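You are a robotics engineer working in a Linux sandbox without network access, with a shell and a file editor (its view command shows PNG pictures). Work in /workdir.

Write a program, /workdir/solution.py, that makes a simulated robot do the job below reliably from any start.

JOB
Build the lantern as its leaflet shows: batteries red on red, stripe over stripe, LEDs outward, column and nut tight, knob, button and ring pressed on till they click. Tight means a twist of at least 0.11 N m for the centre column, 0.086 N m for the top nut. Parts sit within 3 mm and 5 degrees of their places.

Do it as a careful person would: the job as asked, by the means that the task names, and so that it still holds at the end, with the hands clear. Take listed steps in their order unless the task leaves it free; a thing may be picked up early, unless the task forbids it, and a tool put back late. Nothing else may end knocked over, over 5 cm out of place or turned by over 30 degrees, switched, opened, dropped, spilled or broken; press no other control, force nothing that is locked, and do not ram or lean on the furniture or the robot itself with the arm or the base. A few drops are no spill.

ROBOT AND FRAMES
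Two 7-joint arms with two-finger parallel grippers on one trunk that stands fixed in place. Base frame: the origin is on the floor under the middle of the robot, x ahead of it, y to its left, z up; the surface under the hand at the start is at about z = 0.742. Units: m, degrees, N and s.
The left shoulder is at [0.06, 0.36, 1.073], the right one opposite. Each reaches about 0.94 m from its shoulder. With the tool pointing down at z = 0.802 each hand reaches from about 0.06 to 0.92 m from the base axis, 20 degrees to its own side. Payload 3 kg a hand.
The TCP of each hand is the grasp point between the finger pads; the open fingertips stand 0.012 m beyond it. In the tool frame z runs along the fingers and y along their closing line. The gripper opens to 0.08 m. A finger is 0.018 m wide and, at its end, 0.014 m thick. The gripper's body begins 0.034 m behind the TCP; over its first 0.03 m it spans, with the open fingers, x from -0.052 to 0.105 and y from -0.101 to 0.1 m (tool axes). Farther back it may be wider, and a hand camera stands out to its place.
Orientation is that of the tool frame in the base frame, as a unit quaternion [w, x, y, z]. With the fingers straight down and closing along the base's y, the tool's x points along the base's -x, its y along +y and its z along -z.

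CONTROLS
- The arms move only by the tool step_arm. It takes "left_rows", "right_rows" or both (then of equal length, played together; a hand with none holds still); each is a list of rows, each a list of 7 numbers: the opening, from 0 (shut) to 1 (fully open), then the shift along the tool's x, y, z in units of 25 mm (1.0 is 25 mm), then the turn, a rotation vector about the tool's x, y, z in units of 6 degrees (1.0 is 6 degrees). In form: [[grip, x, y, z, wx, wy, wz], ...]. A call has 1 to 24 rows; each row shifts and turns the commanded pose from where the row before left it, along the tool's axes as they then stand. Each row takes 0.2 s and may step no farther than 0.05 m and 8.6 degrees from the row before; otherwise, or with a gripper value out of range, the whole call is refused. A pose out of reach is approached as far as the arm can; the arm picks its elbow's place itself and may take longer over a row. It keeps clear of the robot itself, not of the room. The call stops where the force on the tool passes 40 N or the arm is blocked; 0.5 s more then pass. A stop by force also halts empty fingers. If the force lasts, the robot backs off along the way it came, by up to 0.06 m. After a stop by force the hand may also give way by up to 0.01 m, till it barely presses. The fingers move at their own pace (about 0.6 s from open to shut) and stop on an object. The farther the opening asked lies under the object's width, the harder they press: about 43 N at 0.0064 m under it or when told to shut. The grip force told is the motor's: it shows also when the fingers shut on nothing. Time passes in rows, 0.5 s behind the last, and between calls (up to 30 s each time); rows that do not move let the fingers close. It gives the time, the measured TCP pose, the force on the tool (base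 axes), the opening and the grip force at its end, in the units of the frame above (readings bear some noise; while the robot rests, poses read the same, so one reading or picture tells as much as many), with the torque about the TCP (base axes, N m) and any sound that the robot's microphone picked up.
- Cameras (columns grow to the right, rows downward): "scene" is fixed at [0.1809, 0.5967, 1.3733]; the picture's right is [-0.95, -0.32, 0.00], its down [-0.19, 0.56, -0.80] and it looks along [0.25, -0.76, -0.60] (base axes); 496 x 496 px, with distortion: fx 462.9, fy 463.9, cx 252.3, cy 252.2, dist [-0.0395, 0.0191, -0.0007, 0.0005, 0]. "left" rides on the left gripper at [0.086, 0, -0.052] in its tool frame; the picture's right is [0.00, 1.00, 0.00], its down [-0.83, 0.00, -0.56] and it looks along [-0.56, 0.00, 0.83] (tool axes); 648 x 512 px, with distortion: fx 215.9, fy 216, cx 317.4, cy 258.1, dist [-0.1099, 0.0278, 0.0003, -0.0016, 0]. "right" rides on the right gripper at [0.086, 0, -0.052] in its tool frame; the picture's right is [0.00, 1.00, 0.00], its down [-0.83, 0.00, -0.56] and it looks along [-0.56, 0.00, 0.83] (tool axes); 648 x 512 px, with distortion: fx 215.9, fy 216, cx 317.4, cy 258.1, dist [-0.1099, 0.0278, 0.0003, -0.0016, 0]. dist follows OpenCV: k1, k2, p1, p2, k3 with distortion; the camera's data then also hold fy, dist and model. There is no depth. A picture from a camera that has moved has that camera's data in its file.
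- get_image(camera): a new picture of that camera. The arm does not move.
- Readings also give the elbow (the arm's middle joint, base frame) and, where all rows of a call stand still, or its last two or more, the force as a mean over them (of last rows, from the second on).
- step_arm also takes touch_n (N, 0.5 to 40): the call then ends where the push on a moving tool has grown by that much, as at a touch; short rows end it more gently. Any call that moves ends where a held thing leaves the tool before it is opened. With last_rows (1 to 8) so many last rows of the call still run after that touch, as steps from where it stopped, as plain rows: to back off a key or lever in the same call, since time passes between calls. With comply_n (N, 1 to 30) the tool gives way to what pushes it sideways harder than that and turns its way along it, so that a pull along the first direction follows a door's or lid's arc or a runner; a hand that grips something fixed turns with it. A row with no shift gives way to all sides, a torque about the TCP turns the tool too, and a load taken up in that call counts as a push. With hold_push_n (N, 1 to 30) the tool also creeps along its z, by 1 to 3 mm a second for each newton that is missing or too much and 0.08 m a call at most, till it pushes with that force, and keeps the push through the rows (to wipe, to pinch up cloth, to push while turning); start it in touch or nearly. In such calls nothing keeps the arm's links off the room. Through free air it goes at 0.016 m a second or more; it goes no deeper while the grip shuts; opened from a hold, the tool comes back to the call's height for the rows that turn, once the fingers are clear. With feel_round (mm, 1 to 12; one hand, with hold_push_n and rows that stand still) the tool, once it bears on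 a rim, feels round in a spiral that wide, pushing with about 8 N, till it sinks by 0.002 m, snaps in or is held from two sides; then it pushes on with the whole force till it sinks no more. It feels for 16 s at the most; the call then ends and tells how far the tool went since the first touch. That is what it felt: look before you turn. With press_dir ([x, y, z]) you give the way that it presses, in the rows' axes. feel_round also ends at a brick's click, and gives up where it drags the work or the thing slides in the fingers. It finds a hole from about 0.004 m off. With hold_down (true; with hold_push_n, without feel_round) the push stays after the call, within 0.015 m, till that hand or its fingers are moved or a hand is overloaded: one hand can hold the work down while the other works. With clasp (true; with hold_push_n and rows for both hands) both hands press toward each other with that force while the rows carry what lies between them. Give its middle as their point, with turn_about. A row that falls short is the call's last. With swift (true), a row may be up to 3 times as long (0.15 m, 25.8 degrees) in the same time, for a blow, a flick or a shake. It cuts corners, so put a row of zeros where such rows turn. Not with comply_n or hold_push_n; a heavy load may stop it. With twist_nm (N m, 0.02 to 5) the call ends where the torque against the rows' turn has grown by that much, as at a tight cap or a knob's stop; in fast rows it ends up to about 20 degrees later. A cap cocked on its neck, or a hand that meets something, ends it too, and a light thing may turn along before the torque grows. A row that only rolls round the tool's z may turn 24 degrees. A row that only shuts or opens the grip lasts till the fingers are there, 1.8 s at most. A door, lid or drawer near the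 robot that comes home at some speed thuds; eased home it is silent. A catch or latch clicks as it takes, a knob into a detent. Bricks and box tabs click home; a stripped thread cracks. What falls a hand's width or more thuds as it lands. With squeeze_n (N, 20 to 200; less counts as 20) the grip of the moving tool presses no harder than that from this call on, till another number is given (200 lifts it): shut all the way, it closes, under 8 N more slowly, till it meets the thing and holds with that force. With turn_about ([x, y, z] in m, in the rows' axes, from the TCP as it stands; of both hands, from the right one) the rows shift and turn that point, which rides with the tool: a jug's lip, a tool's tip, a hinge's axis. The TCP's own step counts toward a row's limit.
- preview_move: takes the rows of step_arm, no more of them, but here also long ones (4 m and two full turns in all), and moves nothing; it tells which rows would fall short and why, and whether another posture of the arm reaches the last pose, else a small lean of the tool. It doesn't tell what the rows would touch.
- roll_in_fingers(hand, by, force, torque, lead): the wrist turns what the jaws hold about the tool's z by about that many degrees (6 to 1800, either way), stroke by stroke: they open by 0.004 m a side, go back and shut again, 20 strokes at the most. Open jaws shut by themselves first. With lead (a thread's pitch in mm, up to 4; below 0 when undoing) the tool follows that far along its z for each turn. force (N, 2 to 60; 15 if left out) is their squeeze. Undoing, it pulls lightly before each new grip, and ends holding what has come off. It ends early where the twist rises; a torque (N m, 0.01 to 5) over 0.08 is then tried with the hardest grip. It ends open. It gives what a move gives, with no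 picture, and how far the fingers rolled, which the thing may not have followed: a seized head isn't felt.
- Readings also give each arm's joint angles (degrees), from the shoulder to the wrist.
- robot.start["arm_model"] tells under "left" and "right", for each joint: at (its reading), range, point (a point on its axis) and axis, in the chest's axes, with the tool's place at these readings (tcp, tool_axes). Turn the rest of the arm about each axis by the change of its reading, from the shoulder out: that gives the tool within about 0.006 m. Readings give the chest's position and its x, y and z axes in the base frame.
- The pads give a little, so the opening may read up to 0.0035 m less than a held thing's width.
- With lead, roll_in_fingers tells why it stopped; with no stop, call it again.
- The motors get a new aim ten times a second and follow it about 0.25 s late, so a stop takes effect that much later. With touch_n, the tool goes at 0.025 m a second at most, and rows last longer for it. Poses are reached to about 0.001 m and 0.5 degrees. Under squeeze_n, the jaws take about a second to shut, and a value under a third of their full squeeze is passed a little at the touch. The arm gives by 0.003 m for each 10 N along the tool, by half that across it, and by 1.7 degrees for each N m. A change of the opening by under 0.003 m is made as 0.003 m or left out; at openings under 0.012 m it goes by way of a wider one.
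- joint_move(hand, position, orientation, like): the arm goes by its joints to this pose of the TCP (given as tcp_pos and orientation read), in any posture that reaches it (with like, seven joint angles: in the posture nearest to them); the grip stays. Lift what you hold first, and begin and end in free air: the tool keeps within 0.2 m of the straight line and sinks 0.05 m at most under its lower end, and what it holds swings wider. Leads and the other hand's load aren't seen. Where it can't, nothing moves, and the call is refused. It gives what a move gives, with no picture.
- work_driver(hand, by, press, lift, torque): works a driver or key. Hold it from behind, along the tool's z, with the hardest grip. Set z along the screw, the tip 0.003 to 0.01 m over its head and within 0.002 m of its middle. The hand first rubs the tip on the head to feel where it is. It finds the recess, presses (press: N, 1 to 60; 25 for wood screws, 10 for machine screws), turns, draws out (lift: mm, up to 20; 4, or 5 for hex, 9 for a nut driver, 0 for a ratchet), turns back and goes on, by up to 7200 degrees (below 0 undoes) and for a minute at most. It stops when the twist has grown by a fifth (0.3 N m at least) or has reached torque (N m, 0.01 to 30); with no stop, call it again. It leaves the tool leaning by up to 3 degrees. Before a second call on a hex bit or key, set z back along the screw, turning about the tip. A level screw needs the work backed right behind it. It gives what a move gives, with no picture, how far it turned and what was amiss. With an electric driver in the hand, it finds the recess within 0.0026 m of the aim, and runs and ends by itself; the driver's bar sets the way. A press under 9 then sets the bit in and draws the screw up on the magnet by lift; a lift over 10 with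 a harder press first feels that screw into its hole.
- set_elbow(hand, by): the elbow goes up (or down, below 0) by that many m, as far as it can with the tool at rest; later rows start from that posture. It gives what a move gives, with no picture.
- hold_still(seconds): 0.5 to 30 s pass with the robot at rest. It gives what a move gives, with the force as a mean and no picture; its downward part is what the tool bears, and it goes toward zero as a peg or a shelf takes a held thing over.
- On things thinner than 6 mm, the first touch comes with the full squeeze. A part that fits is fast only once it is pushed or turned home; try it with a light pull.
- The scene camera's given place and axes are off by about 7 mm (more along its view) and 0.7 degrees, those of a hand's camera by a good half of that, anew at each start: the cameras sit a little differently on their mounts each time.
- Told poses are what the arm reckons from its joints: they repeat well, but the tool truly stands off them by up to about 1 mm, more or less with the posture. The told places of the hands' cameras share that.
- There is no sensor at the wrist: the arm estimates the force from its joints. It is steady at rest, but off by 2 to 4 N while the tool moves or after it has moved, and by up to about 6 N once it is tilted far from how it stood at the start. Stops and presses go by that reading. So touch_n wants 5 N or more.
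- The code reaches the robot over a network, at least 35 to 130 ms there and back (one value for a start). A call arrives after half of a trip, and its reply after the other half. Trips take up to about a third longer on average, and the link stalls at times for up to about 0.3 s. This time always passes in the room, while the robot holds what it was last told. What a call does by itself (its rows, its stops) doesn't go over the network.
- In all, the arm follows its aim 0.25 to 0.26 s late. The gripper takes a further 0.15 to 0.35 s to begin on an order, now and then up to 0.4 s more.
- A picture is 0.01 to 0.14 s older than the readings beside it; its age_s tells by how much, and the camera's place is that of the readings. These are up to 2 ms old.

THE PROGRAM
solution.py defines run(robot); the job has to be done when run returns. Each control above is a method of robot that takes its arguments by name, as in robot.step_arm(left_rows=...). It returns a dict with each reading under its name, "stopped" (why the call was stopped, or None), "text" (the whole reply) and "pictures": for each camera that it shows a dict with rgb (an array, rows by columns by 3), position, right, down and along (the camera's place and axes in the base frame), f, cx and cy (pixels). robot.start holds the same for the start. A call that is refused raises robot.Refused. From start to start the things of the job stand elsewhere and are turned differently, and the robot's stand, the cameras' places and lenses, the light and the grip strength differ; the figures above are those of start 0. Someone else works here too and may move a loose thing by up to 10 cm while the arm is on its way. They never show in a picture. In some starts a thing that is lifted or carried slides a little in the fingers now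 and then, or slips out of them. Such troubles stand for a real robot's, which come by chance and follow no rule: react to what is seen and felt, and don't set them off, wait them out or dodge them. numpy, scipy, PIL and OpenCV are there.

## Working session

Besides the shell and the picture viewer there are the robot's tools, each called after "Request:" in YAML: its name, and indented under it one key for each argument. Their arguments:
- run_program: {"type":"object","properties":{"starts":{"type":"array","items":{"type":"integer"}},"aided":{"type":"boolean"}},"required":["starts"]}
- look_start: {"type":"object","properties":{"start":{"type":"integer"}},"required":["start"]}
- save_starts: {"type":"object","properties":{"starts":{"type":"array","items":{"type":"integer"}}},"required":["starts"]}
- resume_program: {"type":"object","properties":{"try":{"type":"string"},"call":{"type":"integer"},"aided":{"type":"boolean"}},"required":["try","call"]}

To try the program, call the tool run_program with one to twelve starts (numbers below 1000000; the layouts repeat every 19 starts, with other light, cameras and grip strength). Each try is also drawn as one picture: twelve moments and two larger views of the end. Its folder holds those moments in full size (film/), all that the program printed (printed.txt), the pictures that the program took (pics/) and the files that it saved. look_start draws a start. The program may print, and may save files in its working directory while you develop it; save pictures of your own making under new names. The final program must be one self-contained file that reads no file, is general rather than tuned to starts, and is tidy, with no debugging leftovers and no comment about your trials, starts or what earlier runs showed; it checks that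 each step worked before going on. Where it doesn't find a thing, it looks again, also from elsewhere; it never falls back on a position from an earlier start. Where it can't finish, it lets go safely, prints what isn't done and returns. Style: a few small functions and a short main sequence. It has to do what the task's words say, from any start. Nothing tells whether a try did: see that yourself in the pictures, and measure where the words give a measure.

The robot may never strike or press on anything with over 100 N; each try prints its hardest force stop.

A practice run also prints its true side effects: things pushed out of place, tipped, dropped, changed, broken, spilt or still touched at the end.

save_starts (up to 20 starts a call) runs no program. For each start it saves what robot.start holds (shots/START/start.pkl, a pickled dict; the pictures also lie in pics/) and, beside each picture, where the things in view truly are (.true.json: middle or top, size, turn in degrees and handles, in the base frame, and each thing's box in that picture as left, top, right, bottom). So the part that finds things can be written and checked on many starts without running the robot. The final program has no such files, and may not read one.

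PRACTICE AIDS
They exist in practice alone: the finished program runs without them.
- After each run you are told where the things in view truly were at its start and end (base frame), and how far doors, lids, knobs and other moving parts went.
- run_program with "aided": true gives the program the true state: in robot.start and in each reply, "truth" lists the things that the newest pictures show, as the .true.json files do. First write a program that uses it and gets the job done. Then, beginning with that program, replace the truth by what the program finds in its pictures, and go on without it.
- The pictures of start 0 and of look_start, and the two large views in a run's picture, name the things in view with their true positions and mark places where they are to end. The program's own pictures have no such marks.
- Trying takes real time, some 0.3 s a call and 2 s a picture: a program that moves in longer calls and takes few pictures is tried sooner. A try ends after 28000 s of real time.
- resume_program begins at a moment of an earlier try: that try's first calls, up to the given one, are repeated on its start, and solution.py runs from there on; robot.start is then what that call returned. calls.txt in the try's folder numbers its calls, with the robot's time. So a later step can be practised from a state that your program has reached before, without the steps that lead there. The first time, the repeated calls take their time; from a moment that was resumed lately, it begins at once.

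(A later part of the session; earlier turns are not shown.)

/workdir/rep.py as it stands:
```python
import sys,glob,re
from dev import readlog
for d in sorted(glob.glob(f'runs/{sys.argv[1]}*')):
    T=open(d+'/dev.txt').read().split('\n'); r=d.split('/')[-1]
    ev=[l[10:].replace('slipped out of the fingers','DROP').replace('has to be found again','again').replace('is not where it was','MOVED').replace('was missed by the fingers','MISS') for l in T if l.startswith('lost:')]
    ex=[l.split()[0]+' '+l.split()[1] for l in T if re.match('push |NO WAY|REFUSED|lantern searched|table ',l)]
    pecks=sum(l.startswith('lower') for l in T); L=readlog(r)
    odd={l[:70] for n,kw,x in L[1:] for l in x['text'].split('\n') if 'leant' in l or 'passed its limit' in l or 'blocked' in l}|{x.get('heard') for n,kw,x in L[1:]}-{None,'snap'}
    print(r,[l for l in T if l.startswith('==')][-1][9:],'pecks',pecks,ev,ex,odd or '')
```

Request:
run_program:
  starts: [71,79,80,81,82,83,84,85,86,87]
  aided: true

```text
start 71: the program ran to its end; ended at 2243 s after 1077 calls; force stops 0; side effects: none; picture: runs/042_start71/film.png
truly, at the start (base frame, m): lantern base middle [0.505, -0.177, 0.752], turned 4.0 degrees; battery middle [0.668, -0.054, 0.759], turned -106.0 degrees; battery middle [0.389, -0.152, 0.759], turned -160.0 degrees; lantern deck middle [0.358, 0.157, 0.768], turned 120.0 degrees; led board middle [0.591, 0.218, 0.783], turned -90.0 degrees; led board middle [0.589, 0.176, 0.783], turned -90.0 degrees; led board middle [0.589, 0.134, 0.783], turned -90.0 degrees; led board middle [0.589, 0.092, 0.783], turned -90.0 degrees; guard rod middle [0.615, -0.26, 0.794], turned -90.0 degrees; guard rod middle [0.615, -0.302, 0.794], turned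 -90.0 degrees; guard rod middle [0.615, -0.344, 0.794], turned -90.0 degrees; guard rod middle [0.615, -0.386, 0.794], turned -90.0 degrees; board retainer middle [0.617, -0.182, 0.749], turned -35.0 degrees; clear globe middle [0.784, -0.437, 0.788], turned 129.0 degrees; lantern hood middle [0.409, -0.467, 0.756], turned -10.0 degrees; dimmer knob middle [0.723, 0.155, 0.749], turned -163.0 degrees
truly, at the end (base frame, m): lantern base middle [0.423, 0.001, 0.752], turned 0.0 degrees; lantern deck middle [0.423, 0.002, 0.778], turned 0.0 degrees; led board middle [0.438, 0.002, 0.827], turned 90.0 degrees; led board middle [0.423, -0.013, 0.827], turned 0.0 degrees; led board middle [0.408, 0.002, 0.827], turned -90.0 degrees; led board middle [0.72, 0.2, 0.749], turned 1.0 degrees; guard rod middle [0.615, -0.26, 0.794], turned -90.0 degrees; guard rod middle [0.615, -0.302, 0.794], turned -90.0 degrees; guard rod middle [0.615, -0.344, 0.794], turned -90.0 degrees; board retainer middle [0.617, -0.182, 0.749], turned -35.0 degrees; clear globe middle [0.784, -0.437, 0.788], turned 129.0 degrees; lantern hood middle [0.409, -0.467, 0.756], turned -10.0 degrees; dimmer knob middle [0.423, -0.038, 0.795], turned 152.0 degrees; switch button middle [0.423, 0.042, 0.795], turned 171.0 degrees; centre column middle [0.615, -0.432, 0.836], turned -90.0 degrees; top nut middle [0.665, -0.332, 0.748], turned -66.0 degrees
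FAILED board at call 1076
Traceback (most recent call last):
  File "solution.py", line 1629, in put
    bring(bench, kind, places, snug)
    ~~~~~^^^^^^^^^^^^^^^^^^^^^^^^^^^
  File "solution.py", line 1596, in bring
    raise Trouble(f"the {kind} could not be brought")
<run_path>.Trouble: the board could not be brought

start 79: the program ran to its end; ended at 1774 s after 660 calls; force stops 0; side effects: none; picture: runs/042_start79/film.png
truly, at the start (base frame, m): lantern base middle [0.537, -0.002, 0.752], turned -94.0 degrees; battery middle [0.6, 0.294, 0.759], turned -109.0 degrees; battery middle [0.394, 0.366, 0.759], turned -92.0 degrees; lantern deck middle [0.403, 0.192, 0.768], turned 103.0 degrees; led board middle [0.541, 0.368, 0.783], turned -90.0 degrees; led board middle [0.539, 0.326, 0.783], turned -90.0 degrees; led board middle [0.539, 0.284, 0.783], turned -90.0 degrees; led board middle [0.539, 0.242, 0.783], turned -90.0 degrees; guard rod middle [0.565, -0.11, 0.794], turned -90.0 degrees; guard rod middle [0.565, -0.152, 0.794], turned -90.0 degrees; guard rod middle [0.565, -0.194, 0.794], turned -90.0 degrees; guard rod middle [0.565, -0.236, 0.794], turned -90.0 degrees; board retainer middle [0.455, -0.24, 0.749], turned -167.0 degrees; clear globe middle [0.478, -0.136, 0.788], turned 70.0 degrees; lantern hood middle [0.306, -0.376, 0.756], turned 146.0 degrees; dimmer knob middle [0.293, -0.139, 0.749], turned 123.0 degrees
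truly, at the end (base frame, m): lantern base middle [0.504, 0.041, 0.752], turned -93.0 degrees; lantern deck middle [0.504, 0.041, 0.778], turned -93.0 degrees; led board middle [0.491, 0.041, 0.827], turned -93.0 degrees; led board middle [0.505, 0.056, 0.827], turned 177.0 degrees; guard rod middle [0.536, 0.07, 0.834], turned -92.0 degrees; guard rod middle [0.475, 0.073, 0.834], turned -48.0 degrees; guard rod middle [0.472, 0.011, 0.834], turned 177.0 degrees; clear globe middle [0.504, 0.041, 0.834], turned 81.0 degrees; lantern hood middle [0.503, 0.041, 0.887], turned 95.0 degrees; dimmer knob middle [0.464, 0.043, 0.795], turned -179.0 degrees; switch button middle [0.544, 0.039, 0.795], turned -97.0 degrees; centre column middle [0.504, 0.041, 0.837], turned -70.0 degrees; top nut middle [0.504, 0.041, 0.907], turned -153.0 degrees; hanging ring middle [0.504, 0.041, 0.94], turned 88.0 degrees
ALL DONE

start 80: the program ran to its end; ended at 1499 s after 574 calls; force stops 0; side effects: none; picture: runs/042_start80/film.png
truly, at the start (base frame, m): lantern base middle [0.608, -0.124, 0.752], turned -2.0 degrees; battery middle [0.437, -0.282, 0.759], turned 40.0 degrees; battery middle [0.533, 0.234, 0.759], turned 112.0 degrees; lantern deck middle [0.415, 0.088, 0.768], turned -37.0 degrees; led board middle [0.591, 0.218, 0.783], turned -90.0 degrees; led board middle [0.589, 0.176, 0.783], turned -90.0 degrees; led board middle [0.589, 0.134, 0.783], turned -90.0 degrees; led board middle [0.589, 0.092, 0.783], turned -90.0 degrees; guard rod middle [0.615, -0.26, 0.794], turned -90.0 degrees; guard rod middle [0.615, -0.302, 0.794], turned -90.0 degrees; guard rod middle [0.615, -0.344, 0.794], turned -90.0 degrees; guard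 rod middle [0.615, -0.386, 0.794], turned -90.0 degrees; board retainer middle [0.509, -0.21, 0.749], turned 6.0 degrees; clear globe middle [0.347, -0.197, 0.788], turned 22.0 degrees; lantern hood middle [0.507, -0.543, 0.756], turned 102.0 degrees; dimmer knob middle [0.498, -0.278, 0.749], turned 103.0 degrees
truly, at the end (base frame, m): lantern base middle [0.522, -0.081, 0.752], turned -3.0 degrees; lantern deck middle [0.521, -0.081, 0.778], turned -3.0 degrees; led board middle [0.536, -0.082, 0.827], turned 87.0 degrees; led board middle [0.522, -0.068, 0.827], turned 177.0 degrees; guard rod middle [0.554, -0.052, 0.834], turned -138.0 degrees; guard rod middle [0.492, -0.049, 0.834], turned -47.0 degrees; guard rod middle [0.489, -0.111, 0.834], turned 42.0 degrees; board retainer middle [0.522, -0.082, 0.863], turned -71.0 degrees; clear globe middle [0.522, -0.082, 0.834], turned 34.0 degrees; lantern hood middle [0.522, -0.081, 0.887], turned 159.0 degrees; dimmer knob middle [0.519, -0.121, 0.795], turned 144.0 degrees; switch button middle [0.523, -0.041, 0.795], turned -104.0 degrees; centre column middle [0.522, -0.081, 0.837], turned -75.0 degrees; top nut middle [0.522, -0.081, 0.907], turned 7.0 degrees; hanging ring middle [0.522, -0.081, 0.94], turned -3.0 degrees
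ALL DONE

start 81: the program ran to its end; ended at 504 s after 284 calls; force stops 0; side effects: none; picture: runs/042_start81/film.png
truly, at the start (base frame, m): lantern base middle [0.572, -0.14, 0.752], turned 79.0 degrees; battery middle [0.487, 0.315, 0.759], turned -52.0 degrees; battery middle [0.66, -0.028, 0.759], turned 9.0 degrees; lantern deck middle [0.533, 0.166, 0.768], turned -168.0 degrees; led board middle [0.641, 0.318, 0.783], turned -90.0 degrees; led board middle [0.639, 0.276, 0.783], turned -90.0 degrees; led board middle [0.639, 0.234, 0.783], turned -90.0 degrees; led board middle [0.639, 0.192, 0.783], turned -90.0 degrees; guard rod middle [0.665, -0.16, 0.794], turned -90.0 degrees; guard rod middle [0.665, -0.202, 0.794], turned -90.0 degrees; guard rod middle [0.665, -0.244, 0.794], turned -90.0 degrees; guard rod middle [0.665, -0.286, 0.794], turned -90.0 degrees; board retainer middle [0.583, -0.326, 0.749], turned -125.0 degrees; clear globe middle [0.56, 0.017, 0.788], turned -141.0 degrees; lantern hood middle [0.452, -0.355, 0.756], turned 115.0 degrees; dimmer knob middle [0.456, 0.046, 0.749], turned -85.0 degrees
truly, at the end (base frame, m): lantern base middle [0.48, -0.14, 0.752], turned 90.0 degrees; battery middle [0.461, -0.14, 0.765], turned 90.0 degrees; battery middle [0.663, -0.058, 0.759], turned 120.0 degrees; lantern deck middle [0.533, 0.166, 0.768], turned -168.0 degrees; led board middle [0.641, 0.318, 0.783], turned -90.0 degrees; led board middle [0.639, 0.276, 0.783], turned -90.0 degrees; led board middle [0.639, 0.234, 0.783], turned -90.0 degrees; led board middle [0.639, 0.192, 0.783], turned -90.0 degrees; guard rod middle [0.665, -0.16, 0.794], turned -90.0 degrees; guard rod middle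 [0.665, -0.202, 0.794], turned -90.0 degrees; guard rod middle [0.665, -0.244, 0.794], turned -90.0 degrees; guard rod middle [0.665, -0.286, 0.794], turned -90.0 degrees; board retainer middle [0.583, -0.326, 0.749], turned -125.0 degrees; clear globe middle [0.56, 0.017, 0.788], turned -141.0 degrees; lantern hood middle [0.452, -0.355, 0.756], turned 115.0 degrees; dimmer knob middle [0.456, 0.046, 0.749], turned -85.0 degrees
FAILED battery at call 283
Traceback (most recent call last):
  File "solution.py", line 1629, in put
    bring(bench, kind, places, snug)
    ~~~~~^^^^^^^^^^^^^^^^^^^^^^^^^^^
  File "solution.py", line 1596, in bring
    raise Trouble(f"the {kind} could not be brought")
<run_path>.Trouble: the battery could not be brought

start 82: the program ran to its end; ended at 1635 s after 639 calls; force stops 0; side effects: none; picture: runs/042_start82/film.png
truly, at the start (base frame, m): lantern base middle [0.568, 0.074, 0.752], turned 123.0 degrees; battery middle [0.319, 0.088, 0.759], turned -118.0 degrees; battery middle [0.442, 0.045, 0.759], turned 8.0 degrees; lantern deck middle [0.343, 0.33, 0.768], turned -24.0 degrees; led board middle [0.541, 0.368, 0.783], turned -90.0 degrees; led board middle [0.539, 0.326, 0.783], turned -90.0 degrees; led board middle [0.539, 0.284, 0.783], turned -90.0 degrees; led board middle [0.539, 0.242, 0.783], turned -90.0 degrees; guard rod middle [0.565, -0.11, 0.794], turned -90.0 degrees; guard rod middle [0.565, -0.152, 0.794], turned -90.0 degrees; guard rod middle [0.565, -0.194, 0.794], turned -90.0 degrees; guard rod middle [0.565, -0.236, 0.794], turned -90.0 degrees; board retainer middle [0.496, -0.054, 0.749], turned 85.0 degrees; clear globe middle [0.392, -0.16, 0.788], turned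 -157.0 degrees; lantern hood middle [0.339, -0.334, 0.756], turned 37.0 degrees; dimmer knob middle [0.436, 0.097, 0.749], turned 47.0 degrees
truly, at the end (base frame, m): lantern base middle [0.565, 0.079, 0.752], turned 112.0 degrees; lantern deck middle [0.566, 0.079, 0.778], turned 112.0 degrees; led board middle [0.578, 0.084, 0.827], turned 112.0 degrees; led board middle [0.554, 0.074, 0.827], turned -68.0 degrees; led board middle [0.561, 0.091, 0.827], turned -158.0 degrees; guard rod middle [0.525, 0.097, 0.834], turned -24.0 degrees; guard rod middle [0.548, 0.039, 0.834], turned -113.0 degrees; guard rod middle [0.583, 0.119, 0.834], turned -38.0 degrees; clear globe middle [0.566, 0.079, 0.834], turned -134.0 degrees; lantern hood middle [0.565, 0.079, 0.887], turned 25.0 degrees; dimmer knob middle [0.603, 0.094, 0.795], turned 38.0 degrees; switch button middle [0.528, 0.065, 0.795], turned -162.0 degrees; centre column middle [0.565, 0.079, 0.837], turned -93.0 degrees; top nut middle [0.565, 0.079, 0.907], turned 111.0 degrees; hanging ring middle [0.565, 0.079, 0.94], turned -69.0 degrees
ALL DONE

start 83: the program ran to its end; ended at 761 s after 401 calls; force stops 0; side effects: none; picture: runs/042_start83/film.png
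truly, at the start (base frame, m): lantern base middle [0.482, -0.254, 0.752], turned 3.0 degrees; battery middle [0.624, -0.018, 0.759], turned -82.0 degrees; battery middle [0.703, 0.173, 0.759], turned -28.0 degrees; lantern deck middle [0.489, -0.002, 0.768], turned -63.0 degrees; led board middle [0.591, 0.168, 0.783], turned -90.0 degrees; led board middle [0.589, 0.126, 0.783], turned -90.0 degrees; led board middle [0.589, 0.084, 0.783], turned -90.0 degrees; led board middle [0.589, 0.042, 0.783], turned -90.0 degrees; guard rod middle [0.615, -0.31, 0.794], turned -90.0 degrees; guard rod middle [0.615, -0.352, 0.794], turned -90.0 degrees; guard rod middle [0.615, -0.394, 0.794], turned -90.0 degrees; guard rod middle [0.615, -0.436, 0.794], turned -90.0 degrees; board retainer middle [0.364, -0.51, 0.749], turned -101.0 degrees; clear globe middle [0.717, -0.551, 0.788], turned 79.0 degrees; lantern hood middle [0.5, -0.482, 0.756], turned 111.0 degrees; dimmer knob middle [0.345, 0.119, 0.749], turned 142.0 degrees
truly, at the end (base frame, m): lantern base middle [0.559, -0.14, 0.752], turned 0.0 degrees; battery middle [0.701, 0.141, 0.759], turned -30.0 degrees; battery middle [0.559, -0.12, 0.765], turned 0.0 degrees; lantern deck middle [0.489, -0.002, 0.768], turned -63.0 degrees; led board middle [0.591, 0.168, 0.783], turned -90.0 degrees; led board middle [0.589, 0.126, 0.783], turned -90.0 degrees; led board middle [0.589, 0.084, 0.783], turned -90.0 degrees; led board middle [0.589, 0.042, 0.783], turned -90.0 degrees; guard rod middle [0.615, -0.31, 0.794], turned -90.0 degrees; guard rod middle [0.615, -0.352, 0.794], turned -90.0 degrees; guard rod middle [0.615, -0.394, 0.794], turned -90.0 degrees; guard rod middle [0.615, -0.436, 0.794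], turned -90.0 degrees; board retainer middle [0.364, -0.51, 0.749], turned -101.0 degrees; clear globe middle [0.717, -0.551, 0.788], turned 79.0 degrees; lantern hood middle [0.5, -0.482, 0.756], turned 111.0 degrees; dimmer knob middle [0.345, 0.119, 0.749], turned 142.0 degrees
FAILED battery at call 400
Traceback (most recent call last):
  File "solution.py", line 1629, in put
    bring(bench, kind, places, snug)
    ~~~~~^^^^^^^^^^^^^^^^^^^^^^^^^^^
  File "solution.py", line 1596, in bring
    raise Trouble(f"the {kind} could not be brought")
<run_path>.Trouble: the battery could not be brought

start 84: the program ran to its end; ended at 2236 s after 1019 calls; force stops 0; side effects: none; picture: runs/042_start84/film.png
truly, at the start (base frame, m): lantern base middle [0.421, -0.291, 0.752], turned -173.0 degrees; battery middle [0.581, 0.196, 0.759], turned -86.0 degrees; battery middle [0.597, -0.089, 0.759], turned 43.0 degrees; lantern deck middle [0.425, 0.178, 0.768], turned 161.0 degrees; led board middle [0.541, 0.168, 0.783], turned -90.0 degrees; led board middle [0.539, 0.126, 0.783], turned -90.0 degrees; led board middle [0.539, 0.084, 0.783], turned -90.0 degrees; led board middle [0.539, 0.042, 0.783], turned -90.0 degrees; guard rod middle [0.565, -0.31, 0.794], turned -90.0 degrees; guard rod middle [0.565, -0.352, 0.794], turned -90.0 degrees; guard rod middle [0.565, -0.394, 0.794], turned -90.0 degrees; guard rod middle [0.565, -0.436, 0.794], turned -90.0 degrees; board retainer middle [0.301, -0.329, 0.749], turned -176.0 degrees; clear globe middle [0.419, -0.443, 0.788], turned -66.0 degrees; lantern hood middle [0.294, -0.455, 0.756], turned 104.0 degrees; dimmer knob middle [0.463, 0.058, 0.749], turned -23.0 degrees
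truly, at the end (base frame, m): lantern base middle [0.381, -0.059, 0.752], turned 168.0 degrees; lantern deck middle [0.38, -0.059, 0.778], turned 168.0 degrees; clear globe middle [0.38, -0.059, 0.834], turned 89.0 degrees; lantern hood middle [0.38, -0.059, 0.887], turned 106.0 degrees; dimmer knob middle [0.389, -0.02, 0.795], turned -140.0 degrees; switch button middle [0.372, -0.098, 0.795], turned 52.0 degrees; centre column middle [0.381, -0.059, 0.837], turned -47.0 degrees; top nut middle [0.381, -0.059, 0.907], turned -140.0 degrees; hanging ring middle [0.381, -0.059, 0.94], turned -10.0 degrees
ALL DONE

start 85: the program ran to its end; ended at 1652 s after 655 calls; force stops 0; side effects: none; picture: runs/042_start85/film.png
truly, at the start (base frame, m): lantern base middle [0.608, -0.043, 0.752], turned -124.0 degrees; battery middle [0.427, 0.146, 0.759], turned 112.0 degrees; battery middle [0.692, 0.321, 0.759], turned 127.0 degrees; lantern deck middle [0.542, 0.314, 0.768], turned -85.0 degrees; led board middle [0.641, 0.318, 0.783], turned -90.0 degrees; led board middle [0.639, 0.276, 0.783], turned -90.0 degrees; led board middle [0.639, 0.234, 0.783], turned -90.0 degrees; led board middle [0.639, 0.192, 0.783], turned -90.0 degrees; guard rod middle [0.665, -0.16, 0.794], turned -90.0 degrees; guard rod middle [0.665, -0.202, 0.794], turned -90.0 degrees; guard rod middle [0.665, -0.244, 0.794], turned -90.0 degrees; guard rod middle [0.665, -0.286, 0.794], turned -90.0 degrees; board retainer middle [0.405, -0.38, 0.749], turned -22.0 degrees; clear globe middle [0.758, -0.375, 0.788], turned -141.0 degrees; lantern hood middle [0.53, -0.299, 0.756], turned -60.0 degrees; dimmer knob middle [0.701, -0.214, 0.749], turned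 -146.0 degrees
truly, at the end (base frame, m): lantern base middle [0.5, -0.003, 0.752], turned -125.0 degrees; lantern deck middle [0.5, -0.003, 0.778], turned -125.0 degrees; led board middle [0.509, 0.009, 0.827], turned 146.0 degrees; led board middle [0.49, 0.005, 0.827], turned -125.0 degrees; guard rod middle [0.543, 0.005, 0.834], turned -169.0 degrees; guard rod middle [0.493, 0.04, 0.834], turned -80.0 degrees; guard rod middle [0.457, -0.011, 0.834], turned 100.0 degrees; clear globe middle [0.5, -0.002, 0.834], turned -97.0 degrees; lantern hood middle [0.5, -0.002, 0.887], turned -80.0 degrees; dimmer knob middle [0.467, 0.02, 0.795], turned -113.0 degrees; switch button middle [0.533, -0.026, 0.795], turned 38.0 degrees; centre column middle [0.5, -0.003, 0.837], turned -52.0 degrees; top nut middle [0.5, -0.003, 0.907], turned -92.0 degrees; hanging ring middle [0.5, -0.003, 0.94], turned -124.0 degrees
ALL DONE

start 86: the program ran to its end; ended at 1497 s after 560 calls; force stops 0; side effects: none; picture: runs/042_start86/film.png
truly, at the start (base frame, m): lantern base middle [0.592, -0.05, 0.752], turned 108.0 degrees; battery middle [0.438, 0.316, 0.759], turned 100.0 degrees; battery middle [0.69, 0.023, 0.759], turned -109.0 degrees; lantern deck middle [0.471, 0.199, 0.768], turned -23.0 degrees; led board middle [0.641, 0.268, 0.783], turned -90.0 degrees; led board middle [0.639, 0.226, 0.783], turned -90.0 degrees; led board middle [0.639, 0.184, 0.783], turned -90.0 degrees; led board middle [0.639, 0.142, 0.783], turned -90.0 degrees; guard rod middle [0.665, -0.21, 0.794], turned -90.0 degrees; guard rod middle [0.665, -0.252, 0.794], turned -90.0 degrees; guard rod middle [0.665, -0.294, 0.794], turned -90.0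 degrees; guard rod middle [0.665, -0.336, 0.794], turned -90.0 degrees; board retainer middle [0.521, -0.347, 0.749], turned 38.0 degrees; clear globe middle [0.755, -0.392, 0.788], turned -173.0 degrees; lantern hood middle [0.412, -0.481, 0.756], turned -98.0 degrees; dimmer knob middle [0.726, 0.206, 0.749], turned 174.0 degrees
truly, at the end (base frame, m): lantern base middle [0.478, -0.001, 0.752], turned 114.0 degrees; lantern deck middle [0.478, -0.001, 0.778], turned 114.0 degrees; led board middle [0.492, 0.005, 0.827], turned 114.0 degrees; led board middle [0.466, -0.006, 0.827], turned -66.0 degrees; led board middle [0.473, 0.011, 0.827], turned -156.0 degrees; guard rod middle [0.437, 0.015, 0.834], turned -21.0 degrees; guard rod middle [0.462, -0.041, 0.834], turned 59.0 degrees; guard rod middle [0.519, -0.016, 0.834], turned 159.0 degrees; guard rod middle [0.494, 0.04, 0.834], turned -21.0 degrees; board retainer middle [0.478, 0.0, 0.863], turned 75.0 degrees; clear globe middle [0.478, -0.001, 0.834], turned -132.0 degrees; lantern hood middle [0.478, -0.001, 0.887], turned -47.0 degrees; dimmer knob middle [0.514, 0.015, 0.795], turned 18.0 degrees; switch button middle [0.441, -0.017, 0.795], turned 117.0 degrees; centre column middle [0.478, -0.001, 0.837], turned -62.0 degrees; top nut middle [0.478, -0.001, 0.907], turned -91.0 degrees
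ALL DONE

start 87: the program ran to its end; ended at 1839 s after 772 calls; force stops 0; side effects: none; picture: runs/042_start87/film.png
truly, at the start (base frame, m): lantern base middle [0.496, -0.038, 0.752], turned -136.0 degrees; battery middle [0.595, 0.114, 0.759], turned 111.0 degrees; battery middle [0.65, 0.341, 0.759], turned 1.0 degrees; lantern deck middle [0.415, 0.344, 0.768], turned -157.0 degrees; led board middle [0.591, 0.368, 0.783], turned -90.0 degrees; led board middle [0.589, 0.326, 0.783], turned -90.0 degrees; led board middle [0.589, 0.284, 0.783], turned -90.0 degrees; led board middle [0.589, 0.242, 0.783], turned -90.0 degrees; guard rod middle [0.615, -0.11, 0.794], turned -90.0 degrees; guard rod middle [0.615, -0.152, 0.794], turned -90.0 degrees; guard rod middle [0.615, -0.194, 0.794], turned -90.0 degrees; guard rod middle [0.615, -0.236, 0.794], turned -90.0 degrees; board retainer middle [0.339, -0.23, 0.749], turned -111.0 degrees; clear globe middle [0.438, -0.187, 0.788], turned 94.0 degrees; lantern hood middle [0.433, -0.356, 0.756], turned 87.0 degrees; dimmer knob middle [0.374, -0.148, 0.749], turned -176.0 degrees
truly, at the end (base frame, m): lantern base middle [0.462, 0.04, 0.752], turned -152.0 degrees; lantern deck middle [0.462, 0.04, 0.778], turned -152.0 degrees; guard rod middle [0.449, -0.002, 0.834], turned -108.0 degrees; guard rod middle [0.504, 0.027, 0.834], turned -8.0 degrees; guard rod middle [0.475, 0.082, 0.834], turned -107.0 degrees; guard rod middle [0.42, 0.053, 0.834], turned 58.0 degrees; board retainer middle [0.461, 0.04, 0.863], turned -149.0 degrees; clear globe middle [0.462, 0.04, 0.834], turned 106.0 degrees; lantern hood middle [0.462, 0.04, 0.887], turned 120.0 degrees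; dimmer knob middle [0.443, 0.076, 0.795], turned -80.0 degrees; switch button middle [0.481, 0.005, 0.795], turned -143.0 degrees; centre column middle [0.462, 0.04, 0.837], turned -65.0 degrees; top nut middle [0.462, 0.04, 0.907], turned -20.0 degrees; hanging ring middle [0.462, 0.04, 0.94], turned 27.0 degrees
ALL DONE
```

```bash
cd /workdir; python3 rep.py 042 | cut -c1-220 | head -70; grep -v "^arm cannot" runs/042_start81/dev.txt | cut -c1-200 | sed -n 18,75p
```

```text
042_start71 failed call 1077 t 2238 cpu 307 pecks 12 ['board 4 DROP', 'board 4 again', 'board 4 again', 'board 4 again', 'board 4 again', 'board 4 again', 'board 4 again', 'board 4 again', 'board 4 again', 'board 4 again
042_start79 ring 2 call 657 t 1769 cpu 74 pecks 24 ['hood DROP', 'ring again', 'ring again', 'ring again'] ['table base', 'NO WAY', 'table hood', 'push ring', 'push ring', 'push ring', 'table ring'] 
042_start80 ring 2 call 571 t 1493 cpu 35 pecks 21 ['ring again'] ['table base', 'table nut', 'table ring'] 
042_start81 failed call 284 t 504 cpu 21 pecks 1 [] ['table base', 'table battery', 'table battery', 'table battery', 'table battery', 'table battery', 'table battery', 'table battery', 'table battery', 'table battery', 
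042_start82 ring 2 call 636 t 1630 cpu 33 pecks 28 ['ring again'] ['table deck', 'table hood', 'table nut', 'table ring'] 
042_start83 failed call 401 t 761 cpu 54 pecks 2 [] ['table base', 'table ring', 'table ring', 'table ring', 'table ring', 'table battery', 'table battery', 'table battery', 'table battery', 'table battery', 'table batte
042_start84 ring 2 call 1016 t 2229 cpu 81 pecks 75 ['globe DROP', 'globe again', 'globe DROP', 'globe again', 'nut does not go in'] ['table base', 'table retainer', 'table globe', 'table globe', 'table hood', 'table nut
042_start85 ring 2 call 652 t 1646 cpu 56 pecks 26 ['rod 1 DROP', 'hood DROP'] ['table base', 'table knob', 'table knob', 'table nut'] {'thud'}
042_start86 ring 2 call 557 t 1491 cpu 24 pecks 22 [] ['table base', 'table battery'] 
042_start87 ring 2 call 769 t 1834 cpu 91 pecks 34 ['battery 2 DROP', 'deck DROP', 'knob DROP', 'hood DROP', 'hood DROP', 'ring again'] ['table base', 'table battery', 'table battery', 'table board', 'table rod', 'table 
find knob 0.91 [455.92  44.9   -0.21]
find globe 0.76 [560.    16.66   0.47]
== state survey call 18 t 17 cpu 10
shift base 4.68 (array([-44.7 ,   0.  ,  25.5 , 127.28, 127.28,  -0.  ]), np.float64(0.0))
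see base [ 0.49 -0.1 ] 0.88
floor [ 0.11  0.03 -0.4 ] [-1.9  1.2 -0.5]
gripped base right 2.3 [ 564.6  -183.9   767.2   -16.52 -178.89    0.36] [ 10.8  30.9   7.3 128.  -10.1  22.   37.1] 58.0
table base [ 480.12 -184.7   767.5     0.    180.      0.  ] [ 0.18 -0.   -0.4 ]
   truth [('ern base', [480, -140], 90.0, 0, 0)] mine [ 479.84 -140.1    90.34]
== state base call 37 t 72 cpu 11
   truth [('ern base', [480, -140], 90.0, 0, 0)] mine [ 479.84 -140.1    90.34]
== state ring 1 call 38 t 72 cpu 11
plan battery 1 1.11 False
  now home [ 480.1  -360.2  1380.1     0.18  179.89    0.18] [  0.3 -16.9  -0.3  90.5   0.1 106.3   0.1] None 78.4
see battery 1 [1.28 0.75] 0.68
gripped battery 1 left 64.6 [487.6  314.9  772.4  -58.25 170.07  -0.36] [ -0.2  20.5   4.6 148.6  -7.7  10.8  49.5] 93.2
swing 0.094 [  14.2   39.6   41.1  105.   -34.2   48.5 -107.1] [ 461.5  -139.9   866.3  -179.88   -0.9    -0.18]
  now 0.019 [  42.7   31.3    9.2  106.5   -6.9   42.9 -123.8] [ 461.3  -139.9   866.7  -179.88   -0.9     0.36] None
lantern base [ 0.03  0.17 -0.15] 0.88
lower battery 1 [0. 0.] True high 0.4 [-0.07 -0.27] [-1.   0.2  0.5] [  43.1   41.5    8.5  104.8  -10.1   34.5 -122.1]
   truth [('ern base', [480, -140], 90.0, 0, 0), ('battery', [461, -140], 90.0, 0, 5), ('battery', [660, -28], 9.0, 0, 0)] mine [ 479.67 -140.07   90.19]
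== state battery 1 call 65 t 120 cpu 11
plan battery 2 -0.85 False
shift battery 2 4.92 (array([  0. ,   0. ,  17.5,   0. , 180. ,  -0. ]), np.float64(0.0))
  now home [ 480.1   360.1  1380.3    -0.18  179.77   -0.18] [  0.7 -17.   -0.5  90.6  -0.1 106.2   0.2] None 128.6
see battery 2 [0.57 0.21] 0.56
gripped battery 2 right 22.0 [ 660.3   -28.9   759.     15.1  -179.02    0.36] [ 20.   50.3  10.   91.3 -12.2  39.8  26.4] 141.9
swing 0.073 [ -0.1  44.5  30.4  97.3 -29.3  46.3 -75.7] [ 660.    -59.6   828.5  -155.38   90.64    0.18]
  now 0.029 [ 15.2  40.1  12.6  98.4 -11.9  42.7 -85.7] [ 659.7   -59.3   828.7  -155.34   90.72   -0.  ] None
table battery 2 [ 660.04  -60.07  759.5  -155.88   90.      0.  ] [ 0.46 -0.43 -0.3 ]
plan battery 2 -0.85 False
shift battery 2 4.92 (array([ -0. ,  -0. ,  17.5,   0. , 180. ,   0. ]), np.float64(0.0))
see battery 2 [ 0.48 -0.03] 0.67
gripped battery 2 right 22.0 [660.7  -60.3  759.1  155.56 -90.1    0.36] [ 17.2  48.2  10.2  95.7 -13.   37.3 -85.3] 169.2
table battery 2 [ 659.92  -59.86  759.5  -155.88   90.      0.  ] [-0.02  0.86 -0.5 ]
plan battery 2 -0.85 False
shift battery 2 4.92 (array([  0. ,   0. ,  17.5,   0. , 180. ,  -0. ]), np.float64(0.0))
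see battery 2 [0.36 0.14] 0.68
gripped battery 2 right 22.0 [659.8  -58.9  759.4  155.58 -90.29  -0.54] [ 16.3  48.3  11.2  95.6 -13.5  37.6 -85.1] 193.0
table battery 2 [ 660.12  -58.63  759.5  -155.88   90.      0.  ] [ 0.28 -0.47 -0.4 ]
plan battery 2 -0.85 False
shift battery 2 4.92 (array([  0. ,   0. ,  17.5,   0. , 180. ,  -0. ]), np.float64(0.0))
see battery 2 [-0.56 -0.59] 0.68
gripped battery 2 right 22.0 [659.7  -60.5  759.6  155.91 -89.73   0.36] [ 15.8  48.2  11.8  96.  -14.8  37.4 -84.6] 216.1
table battery 2 [ 660.14  -60.24  759.5  -155.88   90.      0.  ] [ 0.96  0.44 -0.  ]
plan battery 2 -0.85 False
shift battery 2 4.92 (array([  0. ,   0. ,  17.5,  -0. , 180. ,  -0. ]), np.float64(0.0))
see battery 2 [ 0.21 -0.09] 0.69
gripped battery 2 right 22.0 [661.4  -59.3  760.   155.48 -90.23   0.18] [ 15.3  48.5  12.3  95.3 -15.4  38.  -83.9] 240.6
table battery 2 [ 661.11  -59.54  759.5  -155.88   90.      0.  ] [0.09 0.04 0.6 ]
plan battery 2 -0.85 False
shift battery 2 4.92 (array([ -0. ,  -0. ,  17.5,   0. , 180. ,  -0. ]), np.float64(0.0))
see battery 2 [ 0.43 -0.05] 0.69
gripped battery 2 right 22.0 [ 661.6   -59.9   759.4  -155.91   89.73    0.18] [ 14.5  48.7  13.1  95.4 -16.   37.7 -84.1] 263.2
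table battery 2 [ 661.75  -59.76  759.5  -155.88   90.      0.  ] [ 0.35 -0.04 -0.1 ]
plan battery 2 -0.85 False
shift battery 2 4.92 (array([  0. ,   0. ,  17.5,  -0. , 180. ,  -0. ]), np.float64(0.0))
see battery 2 [-0.37  0.35] 0.72
```

```bash
cd /workdir && grep -v "^arm cannot\|swing\|  now" runs/042_start83/dev.txt | cut -c1-170 | sed -n 20,72p
```

```text
gripped base right 2.2 [ 527.2  -252.2   767.6  -129.87  124.3    -0.54] [ 13.7  25.4  -0.6 139.5   0.3  14.8 -79.5] 61.9
table base [ 604.7  -139.91  767.5  -127.28  127.28    0.  ] [-0.3   0.51 -0.1 ]
   truth [('ern base', [559, -140], 0.0, 0, 0)] mine [ 559.77 -139.39   -0.16]
== state base call 37 t 76 cpu 13
shift ring 4.71 (array([  0.  ,   9.36,  26.93,  87.26,  87.26, -55.59]), np.float64(2.5))
see ring [-0.15  0.68] 0.85
floor [0.18 0.09 0.21] [ 1.1 -0.4  2.2]
gripped ring right 34.4 [ 637.2  -249.1   757.2    81.56 -124.99   25.47] [ 30.5  48.4 -14.5  96.2 -16.3  61.3 -36.9] 95.2
table ring [ 683.68 -220.    759.36   -0.   -155.     -0.  ] [ 0.72  0.2  -2.46]
flat? 132 177 382
look for ring [ 0.66 -0.22] 3 0.46 [ 656.77 -219.58  752.1   -75.79   76.04  -64.63] [ 679.73 -219.59  748.42] 99
shift ring 4.82 (array([ -0.02,  -7.7 ,  27.27, -69.28,  69.28,  69.28]), np.float64(1.4210854715202004e-14))
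floor [ 0.49 -0.21  0.21] [ 0.4 -0.2  2. ]
gripped ring right 34.4 [ 684.6  -219.8   755.5    -0.34 -170.82   -0.  ] [16.2 47.  -4.4 95.7  7.4 46.6  7.8] 157.5
table ring [ 683.68 -219.98  757.7     0.    180.      0.  ] [ 0.62 -0.62 -1.8 ]
flat? 130 176 381
look for ring [ 0.66 -0.22] 3 0.46 [ 657.97 -220.63  751.81  -76.27   75.33  -64.64] [ 680.94 -220.44  748.18] 99
shift ring 4.82 (array([  0.03,  -7.95,  27.25, -69.28,  69.28,  69.28]), np.float64(1.4210854715202004e-14))
floor [0.28 0.39 0.29] [ 0.8 -0.7  2.1]
gripped ring right 34.4 [ 685.9  -220.    755.7     0.69 -171.05    0.51] [17.2 47.1 -5.4 95.6  7.8 46.5  6.9] 216.3
table ring [ 683.74 -220.03  757.95    0.    180.      0.  ] [ 0.96 -0.57 -2.65]
flat? 125 173 382
look for ring [ 0.66 -0.22] 3 0.45 [ 657.52 -220.71  751.8    75.8    76.27   66.01] [ 680.49 -220.29  748.2 ] 99
shift ring 4.8 (array([  0.1 ,   8.21,  27.21,  69.28,  69.28, -69.28]), np.float64(1.4210854715202004e-14))
floor [0.53 0.2  0.  ] [0.8 0.5 1.7]
gripped ring right 34.4 [ 685.9  -220.3   756.1     1.71 -170.93   -0.69] [17.  47.1 -5.4 95.5  8.6 46.7  5.4] 278.4
table ring [ 684.1  -219.9   758.21    0.    180.      0.  ] [ 1.    0.8  -2.41]
flat? 119 171 378
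look for ring [ 0.66 -0.22] 3 0.45 [ 657.62 -219.08  751.57   75.57   75.93   64.35] [ 680.59 -219.16  747.94] 99
   truth [('ern base', [559, -140], 0.0, 0, 0)] mine [ 559.77 -139.39   -0.16]
== state ring 1 call 150 t 309 cpu 44
plan battery 2 1.3 False
see battery 2 [-0.12  0.28] 0.7
gripped battery 2 left 64.8 [702.6  172.5  772.1  154.32  91.98   0.  ] [ 10.9  45.7   5.8  97.4  -6.5  36.9 -98.2] 339.3
lantern base [-0.36 -1.26 -0.19] 0.86
lower battery 2 [0. 0.] True high 5.6 [ 0.38 -0.13] [-1.2 -0.1 -1.8] [ 40.2  48.    4.3  90.9  -5.4  41.  -43.1]
lower battery 2 [-1.2  0. ] True high 0.4 [-0.23 -0.93] [-1.3  0.1 -1.9] [ 40.   48.7   4.5  90.5  -5.5  41.1 -43.1]
   truth [('ern base', [559, -140], 0.0, 0, 0), ('battery', [624, -18], -82.0, 0, 0), ('battery', [559, -120], 0.0, 0, 5)] mine [ 559.4  -140.65   -0.35]
== state battery 1 call 180 t 372 cpu 44
plan battery 1 -0.85 False
shift battery 1 4.84 (array([  -0. ,   -0. ,   17.5,   -0. , -155. ,   -0. ]), np.float64(2.5))
see battery 1 [0.21 0.94] 0.69
gripped battery 1 left 21.8 [ 624.    -17.9   759.3  -105.19 -120.08  -23.39] [ 41.2  58.9  -4.4  72.2 -14.4  68.  -36.4] 382.9
table battery 1 [ 699.95  140.03  759.53  -40.27 -150.31   -8.93] [ 0.35  0.17 -0.23]
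plan battery 1 -0.85 False
shift battery 1 4.89 (array([   0. ,   -0. ,   17.5,    0. , -165. ,   -0. ]), np.float64(1.5))
see battery 1 [ 0.49 -0.67] 0.73
gripped battery 1 left 21.8 [ 700.6   139.2   759.4   -43.37 -159.63   -6.  ] [ 25.1  56.   -7.2  77.2   3.6  61.9 -12.3] 408.9
table battery 1 [ 699.97  140.02  759.51  -42.81 -159.78   -5.64] [-1.27  0.58 -0.21]
plan battery 1 -0.85 False
shift battery 1 4.89 (array([   0. ,   -0. ,   17.5,   -0. , -165. ,   -0. ]), np.float64(1.5))
see battery 1 [ 0.09 -0.45] 0.73
gripped battery 1 left 21.8 [ 698.8   140.3   759.8   -42.39 -159.89   -5.84] [ 24.5  55.5  -6.4  77.9   3.   61.6 -11.4] 431.9
```

```bash
cd /workdir && grep -v "^arm cannot\|swing\|  now" runs/042_start71/dev.txt | cut -c1-190 | awk '/state board 3/{f=1} f' | head -90
```

```text
== state board 3 call 343 t 676 cpu 49
plan board 4 -0.84 False
shift board 4 4.53 (array([ -0.53,   5.28,  59.6 ,  69.28,  69.28, -69.28]), np.float64(1.4210854715202004e-14))
floor [-0.03  0.03  0.03] [-2.5  1.7  0.1]
gripped board 4 left 1.1 [ 591.1    42.1   758.6  -109.17 -113.36  -18.38] [ 31.   49.2   4.8  90.4 -22.4  62.3 -38.9] 693.5
table board 4 [744.48 199.77 754.28   0.   180.     0.  ] [0.52 0.43 0.52]
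lost: the board 4 has to be found again
flat? 22 97 425
look for board 4 [0.69 0.2 ] 3 0.23 [685.83 199.48 750.62  55.85  78.22  54.97] [720.83 199.3  750.01] 91
flat? -4 78 351
look for board 4 [0.72 0.27] 3 0.22 [685.83 199.48 750.62  55.85  78.22  54.97] [720.83 199.3  750.01] 91
flat? 62 168 528
look for board 4 [0.72 0.11] 3 0.32 [686.6  200.28 749.37  61.21  73.66  61.42] [721.59 199.92 749.62] 90
plan board 4 -0.84 False
shift board 4 4.87 (array([-1.  ,  5.3 , 35.03, 89.44, 11.77, 11.77]), np.float64(1.4210854715202004e-14))
floor [ 0.8  -0.31 -0.16] [-1.4  0.1 -0.1]
gripped board 4 left 69.5 [ 721.9   200.6   755.5  -125.29 -125.11   -5.32] [ 12.9  49.6   1.4  92.3  -8.9  39.1 -69.3] 791.7
table board 4 [720.03 201.12 754.34 127.28 127.28  -0.  ] [0.17 0.08 0.96]
lost: the board 4 has to be found again
flat? 23 97 422
look for board 4 [0.69 0.2 ] 3 0.23 [685.26 198.91 750.28  55.66  78.11  55.66] [720.26 199.   749.86] 91
flat? -10 78 351
look for board 4 [0.72 0.27] 3 0.22 [685.26 198.91 750.28  55.66  78.11  55.66] [720.26 199.   749.86] 91
flat? 60 162 530
look for board 4 [0.72 0.11] 3 0.31 [685.81 199.71 749.42  61.29  74.33  61.75] [720.81 199.68 749.4 ] 90
plan board 4 -0.84 False
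shift board 4 4.88 (array([-0.99,  5.33, 34.99, 89.44, 11.77, 11.77]), np.float64(1.4210854715202004e-14))
floor [ 0.6  -0.08  0.33] [-1.3 -1.4 -0.3]
gripped board 4 left 69.5 [ 721.1   200.5   755.1  -124.09 -125.68   -4.6 ] [ 12.6  49.7   1.8  91.9  -8.8  40.  -68.7] 888.8
table board 4 [719.99 201.08 754.38 127.28 127.28  -0.  ] [-0.59  0.32  0.72]
lost: the board 4 has to be found again
flat? 16 95 423
look for board 4 [0.68 0.2 ] 3 0.23 [684.38 199.01 750.4   55.37  77.67  54.89] [719.38 198.73 750.19] 90
flat? -19 76 351
look for board 4 [0.72 0.27] 3 0.22 [684.38 199.01 750.4   55.37  77.67  54.89] [719.38 198.73 750.19] 90
flat? 55 162 529
look for board 4 [0.72 0.11] 3 0.31 [684.86 199.51 749.56  61.11  73.48  61.17] [719.86 199.01 749.9 ] 90
plan board 4 -0.84 False
shift board 4 4.87 (array([-0.98,  5.12, 35.04, 89.44, 11.77, 11.77]), np.float64(1.4210854715202004e-14))
floor [ 0.34 -0.4   0.04] [-2.6 -0.2  0.7]
gripped board 4 left 69.3 [ 720.4   199.9   755.5  -125.79 -125.25   -5.33] [  9.9  49.4   4.8  92.9 -12.7  38.7 -67.2] 983.1
table board 4 [720.04 201.25 754.17 127.28 127.28  -0.  ] [0.16 0.55 1.83]
lost: the board 4 has to be found again
flat? 24 94 423
look for board 4 [0.69 0.2 ] 3 0.22 [685.43 200.51 750.12  55.7   77.65  55.1 ] [720.43 200.23 749.83] 91
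flat? -11 77 350
look for board 4 [0.72 0.27] 3 0.22 [685.43 200.51 750.12  55.7   77.65  55.1 ] [720.43 200.23 749.83] 91
flat? 53 153 529
look for board 4 [0.72 0.11] 3 0.29 [685.52 201.06 749.75  61.12  74.4   60.99] [720.52 200.81 749.67] 90
plan board 4 -0.84 False
shift board 4 4.88 (array([-1.  ,  5.07, 34.98, 89.44, 11.77, 11.77]), np.float64(1.4210854715202004e-14))
floor [ 0.08 -0.1   0.12] [ 0.1 -0.6  0.4]
gripped board 4 left 69.5 [ 720.    200.6   755.2  -124.98 -125.15   -3.54] [  8.8  49.8   6.   92.  -12.6  40.4 -67.4] 1084.8
table board 4 [719.98 200.16 754.12 127.28 127.28  -0.  ] [0.32 0.24 1.18]
lost: the board 4 has to be found again
flat? 19 98 424
look for board 4 [0.69 0.2 ] 3 0.23 [684.71 199.2  750.7   55.85  77.82  54.35] [719.7  198.65 750.21] 91
flat? -13 81 352
look for board 4 [0.72 0.27] 3 0.23 [684.71 199.2  750.7   55.85  77.82  54.35] [719.7  198.65 750.21] 91
flat? 57 163 529
look for board 4 [0.72 0.11] 3 0.31 [685.52 199.72 749.54  61.34  74.13  60.55] [720.52 199.17 749.46] 90
plan board 4 -0.84 False
shift board 4 4.88 (array([-1.05,  5.29, 34.98, 89.44, 11.77, 11.77]), np.float64(1.4210854715202004e-14))
floor [ 0.58 -0.46  0.21] [-0.7  0.  -0.3]
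gripped board 4 left 69.5 [ 720.4   200.3   755.3  -125.33 -124.8    -3.54] [ 12.4  49.6   2.   92.2  -7.9  39.8 -70.5] 1184.5
table board 4 [719.98 201.41 754.35 127.28 127.28  -0.  ] [-0.08 -0.11  1.05]
lost: the board 4 has to be found again
flat? 17 101 424
look for board 4 [0.68 0.2 ] 3 0.24 [684.98 199.38 751.03  55.88  77.68  54.9 ] [719.98 198.99 750.64] 91
flat? -11 82 351
look for board 4 [0.72 0.27] 3 0.23 [684.98 199.38 751.03  55.88  77.68  54.9 ] [719.98 198.99 750.64] 91
flat? 53 162 528
look for board 4 [0.72 0.11] 3 0.31 [685.62 199.65 749.75  61.11  74.11  60.6 ] [720.62 199.16 749.76] 90
plan board 4 -0.84 False
shift board 4 4.88 (array([-0.97,  4.83, 34.99, 89.44, 11.77, 11.77]), np.float64(0.23468853461153272))
floor [-0.02 -0.45  0.37] [-1.5  1.5  0. ]
gripped board 4 left 69.5 [ 720.8   199.4   755.2  -125.55 -125.37   -4.08] [ 11.5  49.6   3.   92.4  -9.4  39.2 -69.3] 1283.4
table board 4 [719.99 200.43 754.   127.28 127.28  -0.  ] [-0.09 -0.53  1.1 ]
lost: the board 4 has to be found again
flat? 21 98 425
look for board 4 [0.68 0.2 ] 3 0.23 [684.87 198.69 750.64  55.73  78.36  54.57] [719.86 198.43 749.96] 91
flat? -12 79 352
look for board 4 [0.72 0.27] 3 0.22 [684.87 198.69 750.64  55.73  78.36  54.57] [719.86 198.43 749.96] 91
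flat? 58 161 528
look for board 4 [0.72 0.11] 3 0.31 [685.42 199.07 749.88  61.04  73.97  60.96] [720.42 198.68 750.01] 90
plan board 4 -0.84 False
shift board 4 4.88 (array([-0.91,  4.66, 35.01, 89.44, 11.77, 11.77]), np.float64(0.5911122962419354))
floor [-0.62  0.93  0.3 ] [-0.5 -0.1  0.7]
gripped board 4 left 69.5 [ 720.9   199.2   755.4  -125.47 -125.29   -4.08] [ 13.   49.6   1.3  92.3  -7.4  39.3 -70.4] 1386.8
table board 4 [720.01 200.82 754.   127.28 127.28  -0.  ] [0.09 0.28 1.  ]
```

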